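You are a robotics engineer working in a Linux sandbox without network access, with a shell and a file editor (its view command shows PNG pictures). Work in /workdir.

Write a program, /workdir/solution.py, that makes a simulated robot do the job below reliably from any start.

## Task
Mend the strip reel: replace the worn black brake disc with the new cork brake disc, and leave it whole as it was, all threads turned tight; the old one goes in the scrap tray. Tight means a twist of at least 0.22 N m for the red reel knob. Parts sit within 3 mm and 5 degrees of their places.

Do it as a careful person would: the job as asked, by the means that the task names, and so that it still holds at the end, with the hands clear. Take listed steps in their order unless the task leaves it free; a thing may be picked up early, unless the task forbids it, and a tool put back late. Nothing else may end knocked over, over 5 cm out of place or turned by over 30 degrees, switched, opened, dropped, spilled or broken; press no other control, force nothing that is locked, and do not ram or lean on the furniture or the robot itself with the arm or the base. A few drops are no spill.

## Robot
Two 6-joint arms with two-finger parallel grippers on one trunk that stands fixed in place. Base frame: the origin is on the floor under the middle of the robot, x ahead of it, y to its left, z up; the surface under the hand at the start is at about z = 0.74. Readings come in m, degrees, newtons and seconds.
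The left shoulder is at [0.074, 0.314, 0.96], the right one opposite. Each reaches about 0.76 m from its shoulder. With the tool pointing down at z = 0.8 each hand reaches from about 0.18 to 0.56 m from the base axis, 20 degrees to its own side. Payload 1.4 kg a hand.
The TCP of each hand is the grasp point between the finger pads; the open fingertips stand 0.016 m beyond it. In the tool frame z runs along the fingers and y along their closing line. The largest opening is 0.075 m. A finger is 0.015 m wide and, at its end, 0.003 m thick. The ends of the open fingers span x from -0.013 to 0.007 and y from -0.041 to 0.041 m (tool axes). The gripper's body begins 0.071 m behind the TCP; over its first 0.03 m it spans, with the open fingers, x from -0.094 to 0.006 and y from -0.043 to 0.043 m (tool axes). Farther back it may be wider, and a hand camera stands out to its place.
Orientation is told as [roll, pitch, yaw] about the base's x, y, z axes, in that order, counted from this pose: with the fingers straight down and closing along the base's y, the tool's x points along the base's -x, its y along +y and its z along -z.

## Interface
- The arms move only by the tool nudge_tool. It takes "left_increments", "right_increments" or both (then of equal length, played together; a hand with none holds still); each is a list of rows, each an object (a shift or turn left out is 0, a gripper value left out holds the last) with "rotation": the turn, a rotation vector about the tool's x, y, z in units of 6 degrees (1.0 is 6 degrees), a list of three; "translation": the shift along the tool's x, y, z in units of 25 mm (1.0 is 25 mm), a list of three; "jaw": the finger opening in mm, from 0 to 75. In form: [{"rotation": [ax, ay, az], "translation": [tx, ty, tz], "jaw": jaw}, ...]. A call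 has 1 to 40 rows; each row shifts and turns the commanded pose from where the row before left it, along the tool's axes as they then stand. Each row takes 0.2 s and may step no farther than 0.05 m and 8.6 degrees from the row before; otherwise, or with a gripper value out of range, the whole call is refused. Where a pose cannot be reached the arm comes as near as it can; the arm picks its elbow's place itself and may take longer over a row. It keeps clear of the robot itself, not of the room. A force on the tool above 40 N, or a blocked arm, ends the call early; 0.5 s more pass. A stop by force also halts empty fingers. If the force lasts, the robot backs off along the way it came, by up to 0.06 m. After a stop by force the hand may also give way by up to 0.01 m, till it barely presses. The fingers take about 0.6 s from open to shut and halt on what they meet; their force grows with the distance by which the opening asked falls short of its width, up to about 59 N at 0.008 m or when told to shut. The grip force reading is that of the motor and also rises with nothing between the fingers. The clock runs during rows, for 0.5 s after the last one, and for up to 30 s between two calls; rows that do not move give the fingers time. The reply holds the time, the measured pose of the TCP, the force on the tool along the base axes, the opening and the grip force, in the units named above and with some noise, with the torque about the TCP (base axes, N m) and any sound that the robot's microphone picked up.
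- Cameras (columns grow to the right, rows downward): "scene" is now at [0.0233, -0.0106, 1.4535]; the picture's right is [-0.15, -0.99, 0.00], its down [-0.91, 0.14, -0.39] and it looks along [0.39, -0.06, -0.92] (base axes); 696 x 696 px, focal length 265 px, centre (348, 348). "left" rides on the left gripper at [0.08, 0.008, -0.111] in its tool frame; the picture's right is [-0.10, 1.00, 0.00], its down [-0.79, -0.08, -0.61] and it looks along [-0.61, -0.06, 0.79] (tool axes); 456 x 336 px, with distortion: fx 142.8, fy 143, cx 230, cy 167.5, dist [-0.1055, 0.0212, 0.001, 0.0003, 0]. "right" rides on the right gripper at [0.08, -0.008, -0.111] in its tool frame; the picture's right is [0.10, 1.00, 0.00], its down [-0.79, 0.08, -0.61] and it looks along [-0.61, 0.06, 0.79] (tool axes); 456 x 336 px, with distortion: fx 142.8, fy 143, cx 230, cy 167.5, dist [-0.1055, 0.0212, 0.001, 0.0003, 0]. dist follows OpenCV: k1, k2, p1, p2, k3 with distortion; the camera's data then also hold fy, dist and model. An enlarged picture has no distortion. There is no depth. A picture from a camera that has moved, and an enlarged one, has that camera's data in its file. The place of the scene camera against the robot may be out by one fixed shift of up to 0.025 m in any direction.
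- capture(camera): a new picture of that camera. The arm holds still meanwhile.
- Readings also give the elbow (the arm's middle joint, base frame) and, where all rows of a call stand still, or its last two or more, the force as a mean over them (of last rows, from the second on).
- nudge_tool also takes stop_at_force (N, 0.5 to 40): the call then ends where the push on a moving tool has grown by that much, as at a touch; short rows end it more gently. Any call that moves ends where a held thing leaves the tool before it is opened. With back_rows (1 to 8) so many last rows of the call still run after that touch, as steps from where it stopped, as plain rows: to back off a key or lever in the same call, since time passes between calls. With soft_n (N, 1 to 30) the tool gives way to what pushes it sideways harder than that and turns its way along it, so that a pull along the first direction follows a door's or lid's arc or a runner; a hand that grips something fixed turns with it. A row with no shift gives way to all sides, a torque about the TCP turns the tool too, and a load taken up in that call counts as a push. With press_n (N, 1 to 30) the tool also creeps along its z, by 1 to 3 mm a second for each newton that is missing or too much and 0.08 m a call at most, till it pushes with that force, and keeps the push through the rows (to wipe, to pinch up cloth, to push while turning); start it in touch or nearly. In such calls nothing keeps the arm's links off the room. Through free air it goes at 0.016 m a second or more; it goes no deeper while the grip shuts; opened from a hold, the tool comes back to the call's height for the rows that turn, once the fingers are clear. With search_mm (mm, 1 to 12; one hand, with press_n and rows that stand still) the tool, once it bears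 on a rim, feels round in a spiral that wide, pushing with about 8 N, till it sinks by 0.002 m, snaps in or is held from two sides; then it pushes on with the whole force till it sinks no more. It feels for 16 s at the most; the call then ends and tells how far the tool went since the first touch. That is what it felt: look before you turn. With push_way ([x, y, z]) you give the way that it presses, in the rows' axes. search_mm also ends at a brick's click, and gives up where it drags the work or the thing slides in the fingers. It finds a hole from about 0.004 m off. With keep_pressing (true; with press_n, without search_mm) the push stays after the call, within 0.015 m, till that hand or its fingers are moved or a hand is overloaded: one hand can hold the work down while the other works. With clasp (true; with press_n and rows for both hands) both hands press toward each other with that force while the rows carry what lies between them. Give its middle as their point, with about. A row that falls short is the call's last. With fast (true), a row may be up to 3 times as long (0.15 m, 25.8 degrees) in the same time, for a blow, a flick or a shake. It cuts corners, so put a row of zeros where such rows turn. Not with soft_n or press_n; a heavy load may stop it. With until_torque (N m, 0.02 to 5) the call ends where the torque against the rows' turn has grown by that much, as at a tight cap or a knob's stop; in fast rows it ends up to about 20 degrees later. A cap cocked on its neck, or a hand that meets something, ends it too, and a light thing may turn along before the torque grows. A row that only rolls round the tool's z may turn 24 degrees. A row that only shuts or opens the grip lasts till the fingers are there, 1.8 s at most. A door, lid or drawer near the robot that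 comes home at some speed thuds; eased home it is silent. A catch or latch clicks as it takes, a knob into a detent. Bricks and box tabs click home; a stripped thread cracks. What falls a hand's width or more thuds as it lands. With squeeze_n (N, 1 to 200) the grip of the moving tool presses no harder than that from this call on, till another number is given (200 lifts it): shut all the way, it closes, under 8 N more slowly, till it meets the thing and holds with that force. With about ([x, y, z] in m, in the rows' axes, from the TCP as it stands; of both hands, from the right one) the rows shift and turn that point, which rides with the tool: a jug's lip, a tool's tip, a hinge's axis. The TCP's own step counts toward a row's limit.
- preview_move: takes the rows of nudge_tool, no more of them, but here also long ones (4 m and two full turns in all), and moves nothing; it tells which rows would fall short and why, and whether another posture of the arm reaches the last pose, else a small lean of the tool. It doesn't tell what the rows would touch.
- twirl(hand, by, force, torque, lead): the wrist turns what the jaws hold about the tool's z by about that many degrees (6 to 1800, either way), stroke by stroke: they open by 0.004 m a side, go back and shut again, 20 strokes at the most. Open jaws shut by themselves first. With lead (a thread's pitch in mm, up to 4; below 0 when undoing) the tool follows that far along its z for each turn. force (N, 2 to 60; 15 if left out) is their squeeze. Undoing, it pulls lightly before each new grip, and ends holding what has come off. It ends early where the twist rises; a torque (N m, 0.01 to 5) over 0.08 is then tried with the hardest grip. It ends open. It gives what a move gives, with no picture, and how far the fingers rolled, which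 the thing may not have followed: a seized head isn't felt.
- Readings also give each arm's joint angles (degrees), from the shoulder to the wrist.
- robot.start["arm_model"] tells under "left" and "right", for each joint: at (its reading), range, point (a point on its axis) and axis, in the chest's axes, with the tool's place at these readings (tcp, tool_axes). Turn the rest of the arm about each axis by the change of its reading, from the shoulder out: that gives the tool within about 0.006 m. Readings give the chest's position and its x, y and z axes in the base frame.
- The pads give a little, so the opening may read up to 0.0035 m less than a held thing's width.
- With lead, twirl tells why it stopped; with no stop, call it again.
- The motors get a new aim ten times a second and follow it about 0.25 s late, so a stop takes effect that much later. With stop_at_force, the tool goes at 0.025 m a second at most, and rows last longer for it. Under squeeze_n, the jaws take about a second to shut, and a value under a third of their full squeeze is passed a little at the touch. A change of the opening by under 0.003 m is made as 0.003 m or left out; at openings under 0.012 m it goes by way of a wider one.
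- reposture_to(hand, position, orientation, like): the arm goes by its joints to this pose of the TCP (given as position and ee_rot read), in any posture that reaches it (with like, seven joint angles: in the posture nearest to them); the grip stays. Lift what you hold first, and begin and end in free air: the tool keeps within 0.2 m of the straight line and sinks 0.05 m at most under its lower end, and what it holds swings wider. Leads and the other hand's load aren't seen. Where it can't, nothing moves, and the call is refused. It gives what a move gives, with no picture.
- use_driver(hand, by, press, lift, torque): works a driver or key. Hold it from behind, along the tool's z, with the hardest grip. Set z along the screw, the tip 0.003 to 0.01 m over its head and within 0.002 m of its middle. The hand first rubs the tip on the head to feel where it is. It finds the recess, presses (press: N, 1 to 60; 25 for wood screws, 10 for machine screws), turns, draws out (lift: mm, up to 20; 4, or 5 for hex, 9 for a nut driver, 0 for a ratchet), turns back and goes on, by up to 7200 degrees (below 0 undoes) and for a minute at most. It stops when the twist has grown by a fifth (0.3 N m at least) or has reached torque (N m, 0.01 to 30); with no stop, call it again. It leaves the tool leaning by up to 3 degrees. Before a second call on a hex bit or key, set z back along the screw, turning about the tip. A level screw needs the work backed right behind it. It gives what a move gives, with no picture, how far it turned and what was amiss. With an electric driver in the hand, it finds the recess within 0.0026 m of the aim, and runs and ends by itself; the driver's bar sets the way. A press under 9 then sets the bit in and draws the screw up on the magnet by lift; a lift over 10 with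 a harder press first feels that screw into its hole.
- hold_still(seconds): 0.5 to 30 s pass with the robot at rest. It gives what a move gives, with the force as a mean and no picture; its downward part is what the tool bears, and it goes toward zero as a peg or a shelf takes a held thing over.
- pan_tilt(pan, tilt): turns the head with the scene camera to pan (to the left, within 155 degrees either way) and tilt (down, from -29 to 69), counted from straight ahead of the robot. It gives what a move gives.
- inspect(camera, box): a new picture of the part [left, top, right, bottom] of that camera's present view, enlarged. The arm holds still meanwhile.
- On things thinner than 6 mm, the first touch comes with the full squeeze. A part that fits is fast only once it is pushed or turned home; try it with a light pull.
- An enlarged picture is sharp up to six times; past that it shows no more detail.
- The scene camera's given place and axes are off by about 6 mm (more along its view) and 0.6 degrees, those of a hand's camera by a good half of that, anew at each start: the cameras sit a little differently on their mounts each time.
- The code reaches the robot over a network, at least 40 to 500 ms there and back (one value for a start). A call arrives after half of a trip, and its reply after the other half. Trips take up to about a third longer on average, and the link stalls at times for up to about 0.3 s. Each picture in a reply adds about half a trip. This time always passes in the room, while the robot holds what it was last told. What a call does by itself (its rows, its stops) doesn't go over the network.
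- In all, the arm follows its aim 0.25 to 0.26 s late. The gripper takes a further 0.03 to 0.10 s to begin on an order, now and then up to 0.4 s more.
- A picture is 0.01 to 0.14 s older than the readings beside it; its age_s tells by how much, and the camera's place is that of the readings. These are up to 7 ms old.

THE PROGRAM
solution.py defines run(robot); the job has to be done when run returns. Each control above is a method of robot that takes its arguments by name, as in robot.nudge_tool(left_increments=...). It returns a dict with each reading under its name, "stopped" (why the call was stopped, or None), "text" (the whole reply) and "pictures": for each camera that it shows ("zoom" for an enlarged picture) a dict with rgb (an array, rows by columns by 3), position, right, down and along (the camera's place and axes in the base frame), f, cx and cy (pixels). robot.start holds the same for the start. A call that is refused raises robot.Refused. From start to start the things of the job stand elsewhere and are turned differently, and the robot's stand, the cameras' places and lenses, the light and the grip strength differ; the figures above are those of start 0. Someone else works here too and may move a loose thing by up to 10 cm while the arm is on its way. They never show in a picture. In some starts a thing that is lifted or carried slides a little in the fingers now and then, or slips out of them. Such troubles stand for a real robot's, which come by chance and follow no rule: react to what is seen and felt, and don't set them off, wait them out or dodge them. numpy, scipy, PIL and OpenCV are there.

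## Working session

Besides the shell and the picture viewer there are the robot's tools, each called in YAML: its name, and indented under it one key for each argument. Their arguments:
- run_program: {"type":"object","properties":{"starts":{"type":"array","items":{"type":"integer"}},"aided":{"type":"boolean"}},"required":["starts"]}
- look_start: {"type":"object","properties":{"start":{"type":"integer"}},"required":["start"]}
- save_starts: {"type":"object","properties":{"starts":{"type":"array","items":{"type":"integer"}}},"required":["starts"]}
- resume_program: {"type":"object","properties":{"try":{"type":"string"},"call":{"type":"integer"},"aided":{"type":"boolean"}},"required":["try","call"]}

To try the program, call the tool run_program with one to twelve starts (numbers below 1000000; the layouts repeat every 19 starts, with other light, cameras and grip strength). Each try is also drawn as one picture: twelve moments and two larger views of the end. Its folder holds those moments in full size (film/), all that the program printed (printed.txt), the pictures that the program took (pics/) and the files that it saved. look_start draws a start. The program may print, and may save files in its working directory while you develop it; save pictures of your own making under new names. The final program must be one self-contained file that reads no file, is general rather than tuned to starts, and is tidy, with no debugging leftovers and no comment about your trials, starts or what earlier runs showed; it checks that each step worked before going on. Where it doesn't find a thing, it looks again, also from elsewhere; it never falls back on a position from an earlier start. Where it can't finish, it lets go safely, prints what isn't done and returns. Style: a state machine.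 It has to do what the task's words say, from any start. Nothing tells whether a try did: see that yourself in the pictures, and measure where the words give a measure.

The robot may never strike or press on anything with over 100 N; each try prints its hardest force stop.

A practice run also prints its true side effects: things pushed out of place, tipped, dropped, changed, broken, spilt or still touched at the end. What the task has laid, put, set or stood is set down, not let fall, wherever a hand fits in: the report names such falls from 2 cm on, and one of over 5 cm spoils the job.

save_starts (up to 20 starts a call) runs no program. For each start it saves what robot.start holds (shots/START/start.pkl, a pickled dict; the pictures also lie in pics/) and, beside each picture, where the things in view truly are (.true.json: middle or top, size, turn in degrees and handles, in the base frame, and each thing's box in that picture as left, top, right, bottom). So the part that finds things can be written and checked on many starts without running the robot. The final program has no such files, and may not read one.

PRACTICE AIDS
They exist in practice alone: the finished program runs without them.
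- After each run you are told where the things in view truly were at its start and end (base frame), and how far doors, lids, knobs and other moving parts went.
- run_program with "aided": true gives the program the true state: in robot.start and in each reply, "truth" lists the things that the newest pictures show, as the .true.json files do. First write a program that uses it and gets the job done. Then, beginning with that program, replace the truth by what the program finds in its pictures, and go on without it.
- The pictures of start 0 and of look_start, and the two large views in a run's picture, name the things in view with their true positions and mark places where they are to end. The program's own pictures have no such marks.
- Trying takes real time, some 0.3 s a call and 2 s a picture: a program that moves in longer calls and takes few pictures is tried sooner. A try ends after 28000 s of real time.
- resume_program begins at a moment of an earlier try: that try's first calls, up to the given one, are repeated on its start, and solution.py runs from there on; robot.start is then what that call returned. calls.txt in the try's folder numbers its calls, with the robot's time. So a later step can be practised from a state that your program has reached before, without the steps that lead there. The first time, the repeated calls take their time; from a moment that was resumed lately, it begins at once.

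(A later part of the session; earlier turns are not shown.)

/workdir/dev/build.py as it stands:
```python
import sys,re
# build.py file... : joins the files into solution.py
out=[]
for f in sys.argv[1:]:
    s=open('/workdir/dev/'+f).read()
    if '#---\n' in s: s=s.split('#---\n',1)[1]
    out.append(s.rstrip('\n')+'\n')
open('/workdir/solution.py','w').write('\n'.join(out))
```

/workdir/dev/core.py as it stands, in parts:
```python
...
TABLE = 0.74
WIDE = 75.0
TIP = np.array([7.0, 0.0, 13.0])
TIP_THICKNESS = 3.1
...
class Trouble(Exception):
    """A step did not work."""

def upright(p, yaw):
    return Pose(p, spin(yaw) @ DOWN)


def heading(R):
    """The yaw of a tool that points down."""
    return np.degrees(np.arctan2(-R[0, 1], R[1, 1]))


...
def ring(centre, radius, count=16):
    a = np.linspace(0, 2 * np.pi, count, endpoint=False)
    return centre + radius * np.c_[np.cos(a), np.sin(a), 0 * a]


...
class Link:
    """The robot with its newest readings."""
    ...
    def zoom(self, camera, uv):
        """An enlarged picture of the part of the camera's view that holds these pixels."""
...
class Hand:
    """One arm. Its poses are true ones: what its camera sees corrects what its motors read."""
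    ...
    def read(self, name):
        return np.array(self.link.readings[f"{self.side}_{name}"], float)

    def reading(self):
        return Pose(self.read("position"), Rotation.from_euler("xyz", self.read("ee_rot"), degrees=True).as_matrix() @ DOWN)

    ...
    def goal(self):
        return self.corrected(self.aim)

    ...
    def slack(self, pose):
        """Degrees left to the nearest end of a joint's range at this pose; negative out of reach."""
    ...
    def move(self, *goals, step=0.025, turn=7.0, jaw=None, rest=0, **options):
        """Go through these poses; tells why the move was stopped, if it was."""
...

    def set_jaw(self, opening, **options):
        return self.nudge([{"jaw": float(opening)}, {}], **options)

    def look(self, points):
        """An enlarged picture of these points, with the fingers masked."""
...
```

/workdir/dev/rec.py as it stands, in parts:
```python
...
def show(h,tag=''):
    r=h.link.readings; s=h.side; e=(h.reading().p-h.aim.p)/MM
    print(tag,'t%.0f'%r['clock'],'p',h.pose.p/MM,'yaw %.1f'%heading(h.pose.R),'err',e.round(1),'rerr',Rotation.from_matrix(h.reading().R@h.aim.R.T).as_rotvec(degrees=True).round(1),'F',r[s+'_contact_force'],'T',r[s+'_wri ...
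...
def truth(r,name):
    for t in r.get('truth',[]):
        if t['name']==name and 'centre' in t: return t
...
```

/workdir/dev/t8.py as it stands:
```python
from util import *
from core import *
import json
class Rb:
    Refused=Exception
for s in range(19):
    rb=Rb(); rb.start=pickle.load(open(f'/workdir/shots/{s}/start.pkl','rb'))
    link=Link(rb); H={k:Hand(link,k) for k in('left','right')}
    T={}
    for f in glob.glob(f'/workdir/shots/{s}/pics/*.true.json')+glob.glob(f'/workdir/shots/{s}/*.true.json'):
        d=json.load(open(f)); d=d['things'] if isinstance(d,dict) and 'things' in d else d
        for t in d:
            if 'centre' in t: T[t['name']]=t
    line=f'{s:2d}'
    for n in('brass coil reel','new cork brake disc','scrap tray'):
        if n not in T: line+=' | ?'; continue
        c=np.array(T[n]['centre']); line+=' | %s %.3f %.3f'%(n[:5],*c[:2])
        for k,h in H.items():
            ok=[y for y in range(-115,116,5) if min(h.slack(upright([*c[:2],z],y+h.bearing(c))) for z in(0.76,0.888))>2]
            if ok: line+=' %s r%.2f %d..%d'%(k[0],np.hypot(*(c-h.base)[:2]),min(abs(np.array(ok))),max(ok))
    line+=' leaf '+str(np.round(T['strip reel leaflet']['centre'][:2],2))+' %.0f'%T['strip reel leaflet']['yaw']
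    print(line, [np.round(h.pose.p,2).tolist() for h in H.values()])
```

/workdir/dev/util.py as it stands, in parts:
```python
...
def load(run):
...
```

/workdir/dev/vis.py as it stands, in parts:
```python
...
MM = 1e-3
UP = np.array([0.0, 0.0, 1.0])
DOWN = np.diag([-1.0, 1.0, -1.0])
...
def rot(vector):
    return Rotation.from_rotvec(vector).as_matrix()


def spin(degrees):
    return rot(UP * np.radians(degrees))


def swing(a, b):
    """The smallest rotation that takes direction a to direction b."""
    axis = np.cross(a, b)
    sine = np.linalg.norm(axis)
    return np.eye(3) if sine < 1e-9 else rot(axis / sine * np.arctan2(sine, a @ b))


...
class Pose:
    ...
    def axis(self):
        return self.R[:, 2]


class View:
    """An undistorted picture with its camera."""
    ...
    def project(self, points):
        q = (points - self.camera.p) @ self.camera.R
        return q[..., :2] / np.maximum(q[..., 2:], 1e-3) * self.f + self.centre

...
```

View /workdir/shots/5/pics/000_scene.png

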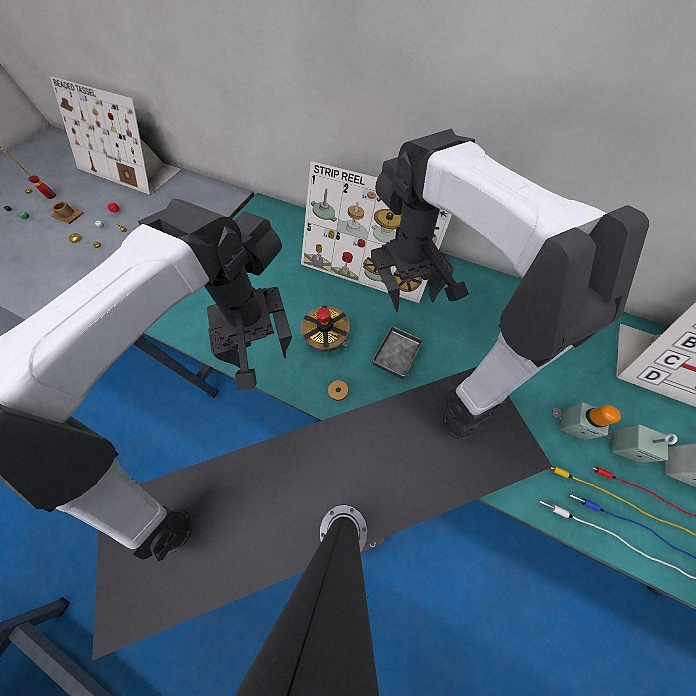

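```bash
cd /workdir/dev; ls ../shots/5 ../shots/5/pics; python3 -c "
import json,glob
for f in glob.glob('/workdir/shots/5/**/*scene*.true.json',recursive=True): print(f,str(json.load(open(f)))[:900])"
```

```text
../shots/5:
pics
start.pkl

../shots/5/pics:
000_left.json
000_left.png
000_left.true.json
000_right.json
000_right.png
000_right.true.json
000_scene.json
000_scene.png
000_scene.true.json
/workdir/shots/5/pics/000_scene.true.json {'time_s': 0.0, 'things': [{'name': 'new cork brake disc', 'centre': [0.252, -0.082, 0.745], 'size': [0.054, 0.054, 0.011], 'yaw': -161.0, 'tilt': 0, 'foot_top_z': [0.74, 0.751], 'box': [328, 380, 348, 401]}, {'name': 'brass coil reel', 'centre': [0.429, -0.104, 0.799], 'size': [0.14, 0.14, 0.025], 'yaw': -135.0, 'tilt': 0, 'foot_top_z': [0.787, 0.812], 'box': [301, 306, 350, 349]}, {'name': 'black star keeper', 'centre': [0.429, -0.104, 0.806], 'size': [0.136, 0.125, 0.023], 'yaw': -135.0, 'tilt': 0, 'foot_top_z': [0.795, 0.818], 'box': [303, 305, 348, 347]}, {'name': 'red reel knob', 'centre': [0.429, -0.104, 0.848], 'size': [0.038, 0.038, 0.02], 'yaw': -135.0, 'tilt': 0, 'foot_top_z': [0.838, 0.858], 'box': [316, 308, 331, 323]}, {'name': 'scrap tray', 'top': [0.302, -0.276, 0.744], 'size': [0.124, 0.094], 'yaw': -48.0}, {'name': 'scrap tray', 'centre': [0.302, -0.276, 0.752], 'size':
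```

```bash
cd /workdir/dev; sed -i "s/d=d\['things'\] if isinstance(d,dict) and 'things' in d else d/d=d['things']/; s/^    line+=' leaf '.*/    if 'strip reel leaflet' in T: line+=' leaf '+str(np.round(T['strip reel leaflet']['centre'][:2],2))+' %.0f'%T['strip reel leaflet']['yaw']/" t8.py; python3 t8.py; python3 -c "
import json,glob
d=json.load(open('/workdir/shots/5/pics/000_scene.true.json'))
for t in d['things']: print(t)"
```

```text
 0 | brass 0.477 0.180 l r0.43 0..115 | new c 0.405 0.059 l r0.42 0..115 r r0.50 90..115 | scrap 0.375 -0.121 r r0.36 0..115 [[0.22, 0.5, 1.01], [0.28, -0.02, 1.01]]
 1 | brass 0.427 0.130 l r0.40 0..115 | new c 0.473 -0.183 r r0.43 0..115 | scrap 0.311 -0.014 l r0.40 0..115 r r0.38 0..115 leaf [0.64 0.17] -97 [[0.29, 0.17, 1.01], [0.26, -0.07, 1.01]]
 2 | brass 0.377 0.180 l r0.34 0..115 | new c 0.251 -0.210 r r0.21 0..115 | scrap 0.313 0.005 l r0.39 0..115 r r0.40 0..115 leaf [0.62 0.15] -77 [[0.33, 0.22, 1.01], [0.27, -0.02, 1.01]]
 3 | brass 0.377 0.080 l r0.39 0..115 r r0.49 85..115 | new c 0.279 -0.042 l r0.41 0..115 r r0.34 0..115 | scrap 0.300 -0.283 r r0.24 0..115 leaf [0.63 0.05] -81 [[0.26, 0.46, 1.01], [0.26, -0.09, 1.01]]
 4 | brass 0.427 0.080 l r0.43 0..115 | new c 0.363 -0.282 r r0.30 0..115 | scrap 0.375 -0.067 l r0.48 70..115 r r0.39 0..115 [[0.3, 0.15, 1.01], [0.26, -0.1, 1.01]]
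 5 | brass 0.429 -0.104 r r0.42 0..115 | new c 0.252 -0.082 l r0.43 0..115 r r0.29 0..115 | scrap 0.302 -0.276 r r0.24 0..115 leaf [ 0.65 -0.32] -132 [[0.27, 0.04, 1.01], [0.29, -0.27, 1.01]]
 6 | brass 0.427 0.130 l r0.40 0..115 | new c 0.379 -0.168 r r0.35 0..115 | scrap 0.291 0.014 l r0.37 0..115 r r0.39 0..115 leaf [0.7  0.19] -93 [[0.32, 0.24, 1.01], [0.27, -0.05, 1.01]]
 7 | brass 0.427 0.230 l r0.37 0..115 | new c 0.341 0.068 l r0.36 0..115 r r0.46 35..115 | scrap 0.325 -0.104 l r0.48 70..115 r r0.33 0..115 leaf [0.68 0.18] -85 [[0.28, 0.28, 1.01], [0.4, -0.3, 0.88]]
 8 | brass 0.377 0.180 l r0.34 0..115 | new c 0.377 0.041 l r0.41 0..115 r r0.47 40..115 | scrap 0.342 -0.108 l r0.50 90..115 r r0.34 0..115 leaf [0.65 0.22] -105 [[0.29, 0.26, 1.01], [0.4, -0.3, 0.88]]
 9 | brass 0.377 0.130 l r0.36 0..115 | new c 0.358 -0.157 r r0.33 0..115 | scrap 0.344 -0.035 l r0.44 0..115 r r0.39 0..115 leaf [0.6  0.21] -81 [[0.28, 0.19, 1.01], [0.27, -0.04, 1.01]]
10 | brass 0.477 0.180 l r0.43 0..115 | new c 0.502 -0.178 r r0.46 20..115 | scrap 0.469 -0.007 l r0.51 110..115 r r0.50 100..115 [[0.23, 0.5, 1.01], [0.27, -0.05, 1.01]]
11 | brass 0.477 0.180 l r0.43 0..115 | new c 0.419 0.047 l r0.44 0..115 r r0.50 95..115 | scrap 0.381 -0.142 r r0.36 0..115 [[0.22, 0.5, 1.01], [0.27, -0.03, 1.01]]
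12 | brass 0.377 0.180 l r0.34 0..115 | new c 0.423 0.061 l r0.43 0..115 r r0.51 110..115 | scrap 0.266 0.038 l r0.33 0..115 r r0.40 0..115 leaf [0.62 0.23] -98 [[0.29, 0.27, 1.01], [0.27, -0.03, 1.01]]
13 | brass 0.427 0.080 l r0.43 0..115 | new c 0.269 -0.107 l r0.46 10..115 r r0.28 0..115 | scrap 0.463 -0.127 r r0.44 0..115 [[0.31, 0.13, 1.01], [0.26, -0.09, 1.01]]
14 | brass 0.477 0.080 l r0.47 50..115 | new c 0.318 -0.200 r r0.28 0..115 | scrap 0.448 -0.202 r r0.40 0..115 [[0.3, 0.14, 1.01], [0.3, -0.15, 1.01]]
15 | brass 0.477 0.230 l r0.42 0..115 | new c 0.447 0.088 l r0.44 0..115 | scrap 0.382 -0.145 r r0.36 0..115 [[0.32, 0.23, 1.01], [0.27, -0.04, 1.01]]
16 | brass 0.477 0.180 l r0.43 0..115 | new c 0.319 0.135 l r0.31 0..115 r r0.51 100..115 | scrap 0.498 -0.010 [[0.32, 0.23, 1.01], [0.27, -0.04, 1.01]]
17 | brass 0.377 0.080 l r0.39 0..115 r r0.49 85..115 | new c 0.198 -0.147 l r0.47 45..115 r r0.21 0..115 | scrap 0.408 -0.077 l r0.51 110..115 r r0.41 0..115 [[0.25, 0.47, 1.01], [0.26, -0.08, 1.01]]
18 | brass 0.427 0.230 l r0.37 0..115 | new c 0.378 -0.027 l r0.46 0..115 r r0.42 0..115 | scrap 0.341 0.108 l r0.34 0..115 r r0.50 90..115 [[0.3, 0.38, 1.01], [0.4, -0.3, 0.88]]
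{'name': 'new cork brake disc', 'centre': [0.252, -0.082, 0.745], 'size': [0.054, 0.054, 0.011], 'yaw': -161.0, 'tilt': 0, 'foot_top_z': [0.74, 0.751], 'box': [328, 380, 348, 401]}
{'name': 'brass coil reel', 'centre': [0.429, -0.104, 0.799], 'size': [0.14, 0.14, 0.025], 'yaw': -135.0, 'tilt': 0, 'foot_top_z': [0.787, 0.812], 'box': [301, 306, 350, 349]}
{'name': 'black star keeper', 'centre': [0.429, -0.104, 0.806], 'size': [0.136, 0.125, 0.023], 'yaw': -135.0, 'tilt': 0, 'foot_top_z': [0.795, 0.818], 'box': [303, 305, 348, 347]}
{'name': 'red reel knob', 'centre': [0.429, -0.104, 0.848], 'size': [0.038, 0.038, 0.02], 'yaw': -135.0, 'tilt': 0, 'foot_top_z': [0.838, 0.858], 'box': [316, 308, 331, 323]}
{'name': 'scrap tray', 'top': [0.302, -0.276, 0.744], 'size': [0.124, 0.094], 'yaw': -48.0}
{'name': 'scrap tray', 'centre': [0.302, -0.276, 0.752], 'size': [0.13, 0.1, 0.025], 'yaw': -48.0, 'tilt': 0, 'foot_top_z': [0.74, 0.765], 'box': [372, 327, 423, 379]}
{'name': 'strip reel leaflet', 'centre': [0.653, -0.322, 0.873], 'size': [0.42, 0.193, 0.265], 'yaw': -132.0, 'tilt': 0, 'foot_top_z': [0.74, 1.005], 'box': [301, 161, 452, 303]}
```

```bash
cd /workdir/dev; python3 - <<'EOF'
s=open('core.py').read()
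s=s.replace('''def upright(p, yaw):
    return Pose(p, spin(yaw) @ DOWN)


def heading(R):
    """The yaw of a tool that points down."""
    return np.degrees(np.arctan2(-R[0, 1], R[1, 1]))
''','''def upright(p, yaw, lean=0.0):
    """A tool that points down, or outward from there by lean degrees."""
    return Pose(p, spin(yaw) @ rot([0, -np.radians(lean), 0]) @ DOWN)


def heading(R):
    """The yaw of a tool or a part, told by its y axis."""
    return np.degrees(np.arctan2(-R[0, 1], R[1, 1]))


def at_height(pose, z):
    return Pose([*pose.p[:2], z], pose.R)
''')
s=s.replace('''    def set_jaw(self''','''    def polar(self, pose):
        """Bearing, radius and height about the shoulder, with the tool's yaw and lean against the arm."""
        bearing = self.bearing(pose.p)
        lean = swing(-UP, spin(-bearing) @ pose.axis)
        yaw = heading(lean.T @ spin(-bearing) @ pose.R)
        return np.r_[bearing, np.hypot(*(pose.p - self.base)[:2]), pose.p[2], yaw, Rotation.from_matrix(lean).as_rotvec()]

    def within_reach(self, polar):
        """The pose with these polar values, drawn in as far as the arm needs."""
        turn = spin(polar[0])
        for radius in np.arange(polar[1], 0.1, -0.004):
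            pose = Pose([*(self.base + radius * turn[:, 0])[:2], polar[2]], turn @ rot(polar[4:]) @ spin(polar[3]) @ DOWN)
            if self.slack(pose) > 1 or radius < 0.3:
                return pose
        return pose

    def travel(self, *goals, jaw=None):
        """Go up to cruising height, and from there round the shoulder to each of these poses."""
        self.aim = self.reading()
        stops = [self.polar(pose) for pose in (self.goal, at_height(self.goal, max(self.goal.p[2], CRUISE)), *goals)]
        poses = []
        for a, b in zip(stops, stops[1:]):
            count = int(np.max(abs(b - a)[:4] / [4, 0.025, 0.02, 6.5])) + 1
            poses += [self.within_reach(a + (b - a) * (i + 1) / count) for i in range(count)]
        stopped = self.move(*poses, step=0.045, turn=8.0, jaw=jaw, rest=1)
        if stopped:
            raise Trouble(f"the {self.side} hand was stopped on its way: {stopped}")

    def stow(self):
        """Draw the hand in and aside, out of the head's sight of the bench."""
        side = np.sign(self.base[1])
        home = self.polar(upright(self.base * [1, 1, 0] + [0.16, 0.2 * side, 0.98], 30 * side))
        near = self.polar(self.pose)
        near[1:3] = home[1:3]
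        if np.linalg.norm(self.pose.p - self.within_reach(home).p) > 0.02:
            self.travel(self.within_reach(near), self.within_reach(home))

    def set_jaw(self''')
s=s.replace('WIDE = 75.0\n','CRUISE = 0.888\nWIDE = 75.0\n')
open('core.py','w').write(s)
EOF
cat > e4.py <<'EOF'
#---
def run(robot):
    link=Link(robot); H=[Hand(link,'left'),Hand(link,'right')]
    for h in H: h.stow(); show(h,'stow')
    r=link('pan_tilt',pan=0,tilt=62); print(list(r['pictures']))
    r=link('capture',camera='scene'); v=View(r['pictures']['scene'])
    T={n:np.array(truth(r,n)['centre']) for n in('new cork brake disc','scrap tray','brass coil reel') if truth(r,n)}
    link.zoom('scene',v.project(np.array([[x,y,TABLE] for x in(0.14,0.7) for y in(-0.62,0.62)])))
    for n,c in T.items():
        link.zoom('scene',v.project(ring(c,0.13)))
    for n,c in T.items():
        if n=='brass coil reel': continue
        h=min(H,key=lambda h:np.linalg.norm((c-h.base)[:2]))
        for lean,d in[(0,0),(0,30),(0,-30),(0,60),(0,-60),(15,0),(25,0),(35,0)]:
            g=upright([*c[:2],CRUISE],h.bearing(c)+d,lean)
            if h.slack(g)>2: break
        print(n,h.side,lean,d,h.slack(g))
        h.travel(g); show(h,'over'); h.look(ring(c,0.13))
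        fz=[]
        for z in np.arange(CRUISE,0.83,-0.01):
            s=h.move(at_height(g,z),step=0.003,stop_at_force=4); fz.append((round(float(h.read('contact_force')[2]),1),round((h.pose.p[2]-z)*1000,1),'S' if s else ''))
        print(fz)
        h.look(ring(c,0.09))
        if 'cork' in n:
            h.look(ring(c,0.045)); h.move(at_height(g,0.80),rest=2); h.look(ring(c,0.045))
        h.stow()
EOF
python3 build.py vis.py core.py e4.py rec.py
```

```text
(no output)
```

run_program:
  starts: [19,20,21,22,23,24,25,26,27,28]
  aided: true

```text
start 19: the program ran to its end; ended at 36 s after 20 calls; force stops 0; side effects: none; picture: runs/008_start19/film.png
truly, at the start (base frame, m): new cork brake disc middle [0.405, 0.059, 0.745], turned -156.0 degrees; brass coil reel middle [0.477, 0.18, 0.799], turned -90.0 degrees; black star keeper middle [0.477, 0.18, 0.806], turned -90.0 degrees; yellow brake spring middle [0.477, 0.18, 0.828], turned -90.0 degrees; red reel knob middle [0.477, 0.18, 0.848], turned -90.0 degrees; scrap tray top [0.375, -0.121, 0.744], turned -171.0 degrees; scrap tray middle [0.375, -0.121, 0.752], turned -171.0 degrees; strip reel leaflet middle [0.675, 0.248, 0.873], turned -89.0 degrees
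truly, at the end (base frame, m): new cork brake disc middle [0.405, 0.059, 0.745], turned -156.0 degrees; brass coil reel middle [0.477, 0.18, 0.799], turned -90.0 degrees; black star keeper middle [0.477, 0.18, 0.806], turned -90.0 degrees; red reel knob middle [0.477, 0.18, 0.848], turned -90.0 degrees; scrap tray top [0.375, -0.121, 0.744], turned -171.0 degrees; white plug middle [0.301, -0.492, 0.747], turned 0.0 degrees; yellow plug middle [0.385, -0.492, 0.747], turned 0.0 degrees
stow t4 p [224.6 501.  981.5] yaw 30.2 err [4.7 1.1 1.5] rerr [0.2 0.  0.2] F [0.2, -0.4, -0.7] T [0.0, 0.0, -0.01] w 75.1 0.1 
stow t11 p [ 222.5 -501.   978.8] yaw -30.3 err [ 2.6 -0.9 -1.2] rerr [-0.1 -0.  -0.3] F [0.2, -1.5, 0.4] T [0.0, 0.01, 0.01] w 75.1 0.0 
[]
new cork brake disc left 0 0 14.4624388387289
over t19 p [413.   65.9 888.5] yaw -35.3 err [8.  6.9 0.5] rerr [-0.3 -0.2 -0.4] F [-1.1, 0.3, 0.0] T [0.03, 0.0, 0.01] w 75.1 0.1 
[(0.3, np.float64(0.5), ''), (1.2, np.float64(2.7), ''), (0.2, np.float64(1.9), ''), (0.2, np.float64(2.3), ''), (1.1, np.float64(2.4), ''), (0.2, np.float64(2.3), '')]

start 20: the program ran to its end; ended at 40 s after 20 calls; force stops 0; side effects: none; picture: runs/008_start20/film.png
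truly, at the start (base frame, m): new cork brake disc middle [0.473, -0.183, 0.745], turned -26.0 degrees; brass coil reel middle [0.427, 0.13, 0.799], turned -90.0 degrees; black star keeper middle [0.427, 0.13, 0.806], turned -90.0 degrees; yellow brake spring middle [0.427, 0.13, 0.828], turned -90.0 degrees; red reel knob middle [0.427, 0.13, 0.848], turned -90.0 degrees; scrap tray top [0.311, -0.014, 0.744], turned 46.0 degrees; scrap tray middle [0.311, -0.014, 0.752], turned 46.0 degrees; strip reel leaflet middle [0.638, 0.166, 0.873], turned -97.0 degrees
truly, at the end (base frame, m): new cork brake disc middle [0.473, -0.183, 0.745], turned -26.0 degrees; brass coil reel middle [0.427, 0.13, 0.799], turned -90.0 degrees; black star keeper middle [0.427, 0.13, 0.806], turned -90.0 degrees; red reel knob middle [0.427, 0.13, 0.848], turned -90.0 degrees; scrap tray top [0.311, -0.014, 0.744], turned 46.0 degrees; white plug middle [0.251, -0.542, 0.747], turned 0.0 degrees; yellow plug middle [0.335, -0.542, 0.747], turned 0.0 degrees
stow t6 p [223.9 500.5 980.1] yaw 30.0 err [3.9 0.7 0.1] rerr [ 0.   0.1 -0. ] F [0.8, 1.2, 0.2] T [-0.02, 0.01, 0.0] w 75.1 0.1 
stow t13 p [ 223.6 -500.2  979.5] yaw -30.3 err [ 3.6  0.  -0.5] rerr [ 0.1  0.3 -0.3] F [0.6, 1.0, -0.5] T [0.0, -0.02, -0.01] w 75.1 0.0 
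[]
new cork brake disc right 0 0 12.424970657780648
over t20 p [ 479.9 -188.1  890.2] yaw 16.0 err [ 6.9 -5.1  2.2] rerr [ 0.1 -0.4  0.2] F [-1.9, -0.2, -0.1] T [0.0, -0.02, 0.03] w 75.1 0.0 
[(-0.2, np.float64(2.2), ''), (-1.2, np.float64(2.1), ''), (1.1, np.float64(1.9), ''), (0.0, np.float64(2.5), ''), (0.2, np.float64(2.3), ''), (-0.5, np.float64(2.5), '')]

start 21: the program ran to its end; ended at 37 s after 20 calls; force stops 0; side effects: none; picture: runs/008_start21/film.png
truly, at the start (base frame, m): new cork brake disc middle [0.251, -0.21, 0.745], turned 169.0 degrees; brass coil reel middle [0.377, 0.18, 0.799], turned -90.0 degrees; black star keeper middle [0.377, 0.18, 0.806], turned -90.0 degrees; yellow brake spring middle [0.377, 0.18, 0.828], turned -90.0 degrees; red reel knob middle [0.377, 0.18, 0.848], turned -90.0 degrees; scrap tray top [0.313, 0.005, 0.744], turned -14.0 degrees; scrap tray middle [0.313, 0.005, 0.752], turned -14.0 degrees; strip reel leaflet middle [0.624, 0.152, 0.873], turned -77.0 degrees
truly, at the end (base frame, m): new cork brake disc middle [0.251, -0.21, 0.745], turned 169.0 degrees; brass coil reel middle [0.377, 0.18, 0.799], turned -90.0 degrees; black star keeper middle [0.377, 0.18, 0.806], turned -90.0 degrees; red reel knob middle [0.377, 0.18, 0.848], turned -90.0 degrees; scrap tray top [0.313, 0.005, 0.744], turned -14.0 degrees; white plug middle [0.201, -0.492, 0.747], turned 0.0 degrees; yellow plug middle [0.285, -0.492, 0.747], turned 0.0 degrees
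stow t5 p [224.7 499.5 980.1] yaw 30.1 err [ 4.7 -0.4  0.1] rerr [0.3 0.2 0.1] F [-1.2, 0.4, -0.4] T [-0.01, -0.01, 0.01] w 75.1 0.0 
stow t12 p [ 224.  -499.   979.4] yaw -30.1 err [ 4.   1.1 -0.6] rerr [-0.2  0.  -0.1] F [0.5, 0.2, 0.0] T [-0.02, 0.0, 0.0] w 75.1 0.1 
[]
new cork brake disc right 0 0 34.06692700143662
over t19 p [ 258.3 -211.7  890.4] yaw 25.2 err [ 7.3 -1.7  2.4] rerr [ 0.4  0.1 -0.1] F [0.1, -0.1, 1.0] T [-0.01, 0.02, -0.03] w 75.1 0.0 
[(0.5, np.float64(2.4), ''), (0.5, np.float64(1.8), ''), (0.7, np.float64(1.9), ''), (1.5, np.float64(1.6), ''), (-0.2, np.float64(2.2), ''), (1.1, np.float64(3.0), '')]

start 22: the program ran to its end; ended at 65 s after 31 calls; force stops 0; side effects: none; picture: runs/008_start22/film.png
truly, at the start (base frame, m): new cork brake disc middle [0.279, -0.042, 0.745], turned -158.0 degrees; brass coil reel middle [0.377, 0.08, 0.799], turned -90.0 degrees; black star keeper middle [0.377, 0.08, 0.806], turned -90.0 degrees; yellow brake spring middle [0.377, 0.08, 0.828], turned -90.0 degrees; red reel knob middle [0.377, 0.08, 0.848], turned -90.0 degrees; scrap tray top [0.3, -0.283, 0.744], turned -42.0 degrees; scrap tray middle [0.3, -0.283, 0.752], turned -42.0 degrees; strip reel leaflet middle [0.628, 0.046, 0.873], turned -81.0 degrees
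truly, at the end (base frame, m): new cork brake disc middle [0.279, -0.042, 0.745], turned -158.0 degrees; brass coil reel middle [0.377, 0.08, 0.799], turned -90.0 degrees; black star keeper middle [0.377, 0.08, 0.806], turned -90.0 degrees; yellow brake spring middle [0.377, 0.08, 0.828], turned -90.0 degrees; red reel knob middle [0.377, 0.08, 0.848], turned -90.0 degrees; scrap tray top [0.3, -0.283, 0.744], turned -42.0 degrees; white plug middle [0.201, -0.592, 0.747], turned 1.0 degrees; yellow plug middle [0.285, -0.592, 0.747], turned 1.0 degrees; scrap tray middle [0.3, -0.283, 0.752], turned -42.0 degrees
stow t2 p [223.5 501.3 981.2] yaw 29.9 err [3.5 1.1 1.2] rerr [ 0.2  0.1 -0.1] F [-0.2, -0.1, -0.6] T [-0.02, -0.01, -0.01] w 75.0 0.0 
stow t9 p [ 224.9 -498.4  978.3] yaw -30.1 err [ 4.9  1.4 -1.7] rerr [ 0.1 -0.1 -0.1] F [0.1, -1.0, -0.9] T [0.02, 0.02, 0.04] w 75.0 0.0 
[]
new cork brake disc right 0 0 27.22824535293268
over t21 p [288.9 -47.8 890. ] yaw 49.7 err [ 9.9 -5.8  2. ] rerr [ 0.1 -0.1  0. ] F [-0.9, -1.4, 0.2] T [0.02, -0.03, -0.03] w 75.0 0.1 
[(0.2, np.float64(2.0), ''), (0.0, np.float64(2.0), ''), (0.2, np.float64(3.5), ''), (0.9, np.float64(2.7), ''), (0.2, np.float64(3.4), ''), (1.0, np.float64(3.4), '')]
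scrap tray right 0 0 33.62196286583024
over t48 p [ 303.6 -284.9  888. ] yaw 4.2 err [ 3.6 -1.9  0. ] rerr [0.  0.  0.2] F [1.7, 0.4, -0.2] T [-0.03, -0.02, 0.02] w 75.0 0.2 
[(0.7, np.float64(0.0), ''), (0.5, np.float64(-0.7), ''), (1.1, np.float64(-0.9), ''), (0.4, np.float64(-0.6), ''), (1.0, np.float64(-1.2), ''), (0.7, np.float64(0.0), '')]

start 23: the program ran to its end; ended at 32 s after 20 calls; force stops 0; side effects: none; picture: runs/008_start23/film.png
truly, at the start (base frame, m): new cork brake disc middle [0.363, -0.282, 0.745], turned 38.0 degrees; brass coil reel middle [0.427, 0.08, 0.799], turned -90.0 degrees; black star keeper middle [0.427, 0.08, 0.806], turned -90.0 degrees; yellow brake spring middle [0.427, 0.08, 0.828], turned -90.0 degrees; red reel knob middle [0.427, 0.08, 0.848], turned -90.0 degrees; scrap tray top [0.375, -0.067, 0.744], turned 83.0 degrees; scrap tray middle [0.375, -0.067, 0.752], turned 83.0 degrees
truly, at the end (base frame, m): new cork brake disc middle [0.363, -0.282, 0.745], turned 38.0 degrees; brass coil reel middle [0.427, 0.08, 0.799], turned -90.0 degrees; black star keeper middle [0.427, 0.08, 0.806], turned -90.0 degrees; red reel knob middle [0.427, 0.08, 0.848], turned -90.0 degrees; scrap tray top [0.375, -0.067, 0.744], turned 83.0 degrees; white plug middle [0.251, -0.592, 0.747], turned 0.0 degrees; yellow plug middle [0.335, -0.592, 0.747], turned 0.0 degrees
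stow t6 p [223.7 500.3 980.5] yaw 30.3 err [3.8 0.3 0.5] rerr [0.2 0.1 0.3] F [0.3, 0.6, 0.9] T [-0.03, 0.02, 0.0] w 75.0 0.1 
stow t12 p [ 223.9 -499.6  982. ] yaw -30.0 err [4.  0.4 2. ] rerr [-0.1 -0.  -0. ] F [0.5, -1.3, 1.7] T [-0.01, 0.0, 0.01] w 75.0 0.0 
[]
new cork brake disc right 0 0 30.34757973694107
over t17 p [ 368.1 -286.   888.1] yaw 3.4 err [ 5.1 -4.   0.1] rerr [0.2 0.1 0. ] F [-1.5, 0.2, -1.4] T [0.01, 0.01, 0.03] w 75.0 0.0 
[(0.0, np.float64(0.1), ''), (0.3, np.float64(0.1), ''), (0.8, np.float64(-0.7), ''), (0.1, np.float64(-0.7), ''), (-0.2, np.float64(0.1), ''), (0.5, np.float64(-0.6), '')]

start 24: the program ran to its end; ended at 61 s after 31 calls; force stops 0; side effects: none; picture: runs/008_start24/film.png
truly, at the start (base frame, m): new cork brake disc middle [0.252, -0.082, 0.745], turned -161.0 degrees; brass coil reel middle [0.429, -0.104, 0.799], turned -135.0 degrees; black star keeper middle [0.429, -0.104, 0.806], turned -135.0 degrees; yellow brake spring middle [0.429, -0.104, 0.828], turned -135.0 degrees; red reel knob middle [0.429, -0.104, 0.848], turned -135.0 degrees; scrap tray top [0.302, -0.276, 0.744], turned -48.0 degrees; scrap tray middle [0.302, -0.276, 0.752], turned -48.0 degrees; strip reel leaflet middle [0.653, -0.322, 0.873], turned -132.0 degrees
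truly, at the end (base frame, m): new cork brake disc middle [0.252, -0.082, 0.745], turned -161.0 degrees; brass coil reel middle [0.429, -0.104, 0.799], turned -135.0 degrees; black star keeper middle [0.429, -0.104, 0.806], turned -135.0 degrees; yellow brake spring middle [0.429, -0.104, 0.828], turned -135.0 degrees; red reel knob middle [0.429, -0.104, 0.848], turned -135.0 degrees; scrap tray top [0.302, -0.276, 0.744], turned -48.0 degrees; scrap tray middle [0.302, -0.276, 0.752], turned -48.0 degrees; yellow plug middle [-0.111, -0.514, 0.747], turned -44.0 degrees
stow t7 p [224.1 499.8 980.6] yaw 30.2 err [ 4.  -0.1  0.6] rerr [0.1 0.1 0.2] F [-0.8, 0.5, 0.8] T [-0.01, -0.02, -0.01] w 75.1 0.1 
stow t12 p [ 224.8 -502.9  979.3] yaw -30.2 err [ 4.7 -2.8 -0.7] rerr [ 0.1  0.2 -0.2] F [-0.6, -0.8, 0.7] T [0.0, -0.03, 0.03] w 75.1 0.1 
[]
new cork brake disc right 0 0 31.31512859902999
over t21 p [262.9 -82.2 888.9] yaw 48.8 err [10.9 -0.2  0.9] rerr [-0.1 -0.2  0.1] F [0.2, 0.3, -0.3] T [-0.02, -0.01, 0.0] w 75.1 0.0 
[(1.2, np.float64(0.9), ''), (0.7, np.float64(1.7), ''), (0.1, np.float64(1.3), ''), (0.7, np.float64(1.1), ''), (0.5, np.float64(0.5), ''), (0.6, np.float64(1.7), '')]
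scrap tray right 0 0 33.58436780749466
over t46 p [ 306.2 -277.3  888.4] yaw 5.8 err [ 4.2 -1.3  0.4] rerr [ 0.3 -0.1  0.1] F [1.0, 0.4, 0.5] T [0.03, 0.0, -0.02] w 75.1 0.1 
[(-0.9, np.float64(0.4), ''), (-0.4, np.float64(1.2), ''), (0.8, np.float64(2.4), ''), (1.2, np.float64(1.8), ''), (0.5, np.float64(2.2), ''), (0.0, np.float64(2.0), '')]

start 25: the program ran to its end; ended at 36 s after 20 calls; force stops 0; side effects: none; picture: runs/008_start25/film.png
truly, at the start (base frame, m): new cork brake disc middle [0.379, -0.168, 0.745], turned 100.0 degrees; brass coil reel middle [0.427, 0.13, 0.799], turned -90.0 degrees; black star keeper middle [0.427, 0.13, 0.806], turned -90.0 degrees; yellow brake spring middle [0.427, 0.13, 0.828], turned -90.0 degrees; red reel knob middle [0.427, 0.13, 0.848], turned -90.0 degrees; scrap tray top [0.291, 0.014, 0.744], turned 9.0 degrees; scrap tray middle [0.291, 0.014, 0.752], turned 9.0 degrees
truly, at the end (base frame, m): new cork brake disc middle [0.379, -0.168, 0.745], turned 100.0 degrees; brass coil reel middle [0.427, 0.13, 0.799], turned -90.0 degrees; black star keeper middle [0.427, 0.13, 0.806], turned -90.0 degrees; red reel knob middle [0.427, 0.13, 0.848], turned -90.0 degrees; scrap tray top [0.291, 0.014, 0.744], turned 9.0 degrees; white plug middle [0.251, -0.542, 0.747], turned 0.0 degrees; yellow plug middle [0.335, -0.542, 0.747], turned 0.0 degrees
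stow t6 p [224.5 500.5 980.3] yaw 30.2 err [4.6 0.5 0.3] rerr [0.  0.1 0.2] F [0.6, 0.9, -0.4] T [-0.01, 0.03, 0.0] w 75.1 0.0 
stow t12 p [ 224.3 -499.6  979.2] yaw -29.9 err [ 4.4  0.4 -0.8] rerr [0.  0.1 0.1] F [0.4, -1.7, 0.7] T [-0.02, -0.03, -0.01] w 75.1 0.1 
[]
new cork brake disc right 0 0 26.52924147300142
over t19 p [ 386.1 -172.2  887.8] yaw 22.5 err [ 7.1 -4.2 -0.2] rerr [ 0.  -0.1  0. ] F [-0.5, 0.4, -0.6] T [0.02, 0.02, 0.01] w 75.1 0.0 
[(0.5, np.float64(-0.2), ''), (0.3, np.float64(1.5), ''), (1.2, np.float64(1.9), ''), (0.9, np.float64(1.2), ''), (-0.3, np.float64(1.9), ''), (-0.1, np.float64(1.2), '')]

start 26: the program ran to its end; ended at 38 s after 20 calls; force stops 0; side effects: none; picture: runs/008_start26/film.png
truly, at the start (base frame, m): new cork brake disc middle [0.341, 0.068, 0.745], turned 25.0 degrees; brass coil reel middle [0.427, 0.23, 0.799], turned -90.0 degrees; black star keeper middle [0.427, 0.23, 0.806], turned -90.0 degrees; red reel knob middle [0.427, 0.23, 0.848], turned -90.0 degrees; scrap tray top [0.325, -0.104, 0.744], turned -135.0 degrees; yellow plug middle [0.335, -0.442, 0.747], turned 1.0 degrees; scrap tray middle [0.325, -0.104, 0.752], turned -135.0 degrees; white plug middle [0.251, -0.442, 0.747], turned 1.0 degrees
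truly, at the end (base frame, m): new cork brake disc middle [0.341, 0.068, 0.745], turned 25.0 degrees; brass coil reel middle [0.427, 0.23, 0.799], turned -90.0 degrees; black star keeper middle [0.427, 0.23, 0.806], turned -90.0 degrees; red reel knob middle [0.427, 0.23, 0.848], turned -90.0 degrees; scrap tray top [0.325, -0.104, 0.744], turned -135.0 degrees; white plug middle [0.251, -0.442, 0.747], turned 1.0 degrees; yellow plug middle [0.335, -0.442, 0.747], turned 1.0 degrees
stow t4 p [223.9 501.1 978.5] yaw 29.7 err [ 4.   1.2 -1.5] rerr [ 0.1  0.3 -0.3] F [-0.1, 0.3, 0.6] T [0.01, -0.01, 0.01] w 75.0 0.1 
stow t9 p [ 223.5 -502.3  979.5] yaw -29.9 err [ 3.6 -2.2 -0.5] rerr [-0.2  0.1  0.1] F [-0.7, 0.1, 0.0] T [0.02, -0.01, 0.01] w 75.0 0.1 
[]
new cork brake disc left 0 0 24.24938858659128
over t18 p [354.5  71.4 890.2] yaw -39.5 err [13.5  3.4  2.2] rerr [-0.1 -0.3  0. ] F [-0.8, 1.7, -0.3] T [0.0, -0.01, 0.0] w 75.0 0.1 
[(-0.5, np.float64(2.2), ''), (0.6, np.float64(3.7), ''), (1.1, np.float64(3.6), ''), (1.4, np.float64(4.2), ''), (0.1, np.float64(4.0), ''), (0.6, np.float64(4.1), '')]

start 27: the program ran to its end; ended at 39 s after 20 calls; force stops 0; side effects: none; picture: runs/008_start27/film.png
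truly, at the start (base frame, m): new cork brake disc middle [0.377, 0.041, 0.745], turned -113.0 degrees; brass coil reel middle [0.377, 0.18, 0.799], turned -90.0 degrees; black star keeper middle [0.377, 0.18, 0.806], turned -90.0 degrees; yellow brake spring middle [0.377, 0.18, 0.828], turned -90.0 degrees; red reel knob middle [0.377, 0.18, 0.848], turned -90.0 degrees; scrap tray top [0.342, -0.108, 0.744], turned 110.0 degrees; scrap tray middle [0.342, -0.108, 0.752], turned 110.0 degrees; strip reel leaflet middle [0.648, 0.224, 0.873], turned -105.0 degrees
truly, at the end (base frame, m): new cork brake disc middle [0.377, 0.041, 0.745], turned -113.0 degrees; brass coil reel middle [0.377, 0.18, 0.799], turned -90.0 degrees; black star keeper middle [0.377, 0.18, 0.806], turned -90.0 degrees; red reel knob middle [0.377, 0.18, 0.848], turned -90.0 degrees; scrap tray top [0.342, -0.108, 0.744], turned 110.0 degrees; white plug middle [0.201, -0.492, 0.747], turned 0.0 degrees; yellow plug middle [0.285, -0.492, 0.747], turned 0.0 degrees
stow t5 p [223.8 501.3 980.1] yaw 30.3 err [3.7 1.3 0.1] rerr [0.1 0.2 0.3] F [0.0, 0.2, -0.3] T [0.0, 0.03, 0.0] w 75.1 0.0 
stow t12 p [ 224.2 -501.5  981.6] yaw -29.9 err [ 4.1 -1.5  1.6] rerr [-0.1  0.2  0.1] F [-0.5, 0.1, -0.1] T [0.0, 0.02, -0.01] w 75.1 0.1 
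[]
new cork brake disc left 0 0 16.9971229440046
over t20 p [388.3  43.2 889.8] yaw -39.3 err [11.3  2.2  1.8] rerr [-0.3 -0.  -0. ] F [-0.2, 1.4, 0.6] T [-0.01, 0.0, -0.01] w 75.1 0.2 
[(-0.8, np.float64(1.8), ''), (0.7, np.float64(2.4), ''), (-0.2, np.float64(1.9), ''), (0.0, np.float64(1.9), ''), (0.1, np.float64(3.2), ''), (0.8, np.float64(2.4), '')]

start 28: the program ran to its end; ended at 40 s after 20 calls; force stops 0; side effects: none; picture: runs/008_start28/film.png
truly, at the start (base frame, m): new cork brake disc middle [0.358, -0.157, 0.745], turned -4.0 degrees; brass coil reel middle [0.377, 0.13, 0.799], turned -90.0 degrees; black star keeper middle [0.377, 0.13, 0.806], turned -90.0 degrees; yellow brake spring middle [0.377, 0.13, 0.828], turned -90.0 degrees; red reel knob middle [0.377, 0.13, 0.848], turned -90.0 degrees; scrap tray top [0.344, -0.035, 0.744], turned -27.0 degrees; scrap tray middle [0.344, -0.035, 0.752], turned -27.0 degrees
truly, at the end (base frame, m): new cork brake disc middle [0.358, -0.157, 0.745], turned -4.0 degrees; brass coil reel middle [0.377, 0.13, 0.799], turned -90.0 degrees; black star keeper middle [0.377, 0.13, 0.806], turned -90.0 degrees; yellow brake spring middle [0.377, 0.13, 0.828], turned -90.0 degrees; red reel knob middle [0.377, 0.13, 0.848], turned -90.0 degrees; scrap tray top [0.344, -0.035, 0.744], turned -27.0 degrees; white plug middle [0.201, -0.542, 0.747], turned 0.0 degrees; yellow plug middle [0.285, -0.542, 0.747], turned 0.0 degrees
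stow t3 p [220.9 500.3 980.7] yaw 29.8 err [0.8 0.5 0.7] rerr [ 0.1  0.  -0.2] F [-0.3, 0.3, -1.0] T [-0.01, 0.0, -0.03] w 75.0 0.0 
stow t10 p [ 224.4 -499.6  979.8] yaw -30.2 err [ 4.3  0.6 -0.2] rerr [ 0.   0.2 -0.2] F [0.3, -0.2, 0.1] T [-0.02, -0.02, 0.01] w 75.0 0.1 
[]
new cork brake disc right 0 0 28.044763485365507
over t19 p [ 364.3 -160.3  888.3] yaw 25.8 err [ 6.3 -3.3  0.3] rerr [ 0.  -0.1  0.1] F [-1.4, -0.3, 0.0] T [0.0, 0.03, 0.02] w 75.0 0.1 
[(0.0, np.float64(0.3), ''), (-0.7, np.float64(1.0), ''), (0.1, np.float64(1.5), ''), (0.3, np.float64(1.1), ''), (0.5, np.float64(0.4), ''), (1.4, np.float64(0.4), '')]
```

```bash
cd /workdir/dev; cat > t9.py <<'EOF'
from util import *
from core import *
def rd(r,s): return Pose(r[s+'_position'],Rotation.from_euler('xyz',r[s+'_ee_rot'],degrees=True).as_matrix()@DOWN)
for run in sys.argv[1:]:
    log,_=pickle.load(open(f'/workdir/runs/{run}/log.pkl','rb')); last=None
    print(run)
    for c,a,r in log:
        if c=='nudge_tool' and last is not None:
            s='left' if 'left_increments' in a else 'right'; P0=rd(last,s); P1=rd(r,s); out=[]
            for al in(0,.5,1):
                P=P0
                for row in a[s+'_increments']:
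                    w=np.radians(np.array(row.get('rotation',[0,0,0]))*6); t=np.array(row.get('translation',[0,0,0]))*.025
                    P=P@Pose(rot(w*al)@t,rot(w))
                out.append((P1.p-P.p)/MM)
            if np.linalg.norm(out[0]-out[1])>0.7: print(s,len(a[s+'_increments']),*[o.round(1) for o in out],r['stopped'])
        if 'left_position' in r: last=r
EOF
python3 t9.py 008_start22 008_start26 007_start18
```

```text
008_start22
right 29 [ 0.8  1.5 -1.7] [ 4.9  1.4 -1.7] [ 9.   1.2 -1.7] None
right 27 [-2.8 -4.1  2. ] [ 9.9 -5.8  2. ] [22.6 -7.1  2. ] None
right 36 [0.8 0.7 1.5] [11.7  0.5  1.5] [22.5  0.   1.5] None
right 16 [-1.  -0.4  0. ] [ 3.6 -1.9 -0. ] [ 8.2 -3.3 -0. ] None
right 23 [-0.9  0.2 -3.4] [ 3.7 -1.8 -3.4] [ 8.3 -3.9 -3.4] None
008_start26
right 20 [-0.5 -0.3 -0.5] [ 3.6 -2.2 -0.5] [ 7.7 -4.2 -0.5] None
left 25 [2.2 0.2 2.3] [13.5  3.4  2.2] [24.9  6.3  2.1] None
left 34 [-1.8 -1.1 -0.8] [ 7.6 -0.1 -0.8] [17.   1.2 -0.8] None
007_start18
left 5 [-0.5  1.8  1. ] [-0.5  1.8  1.8] [-0.5  1.7  2.7] None
left 12 [ 0.  -0.1 -1.6] [ 0.1 -1.4 -1.6] [-0.  -2.7 -1.5] None
```

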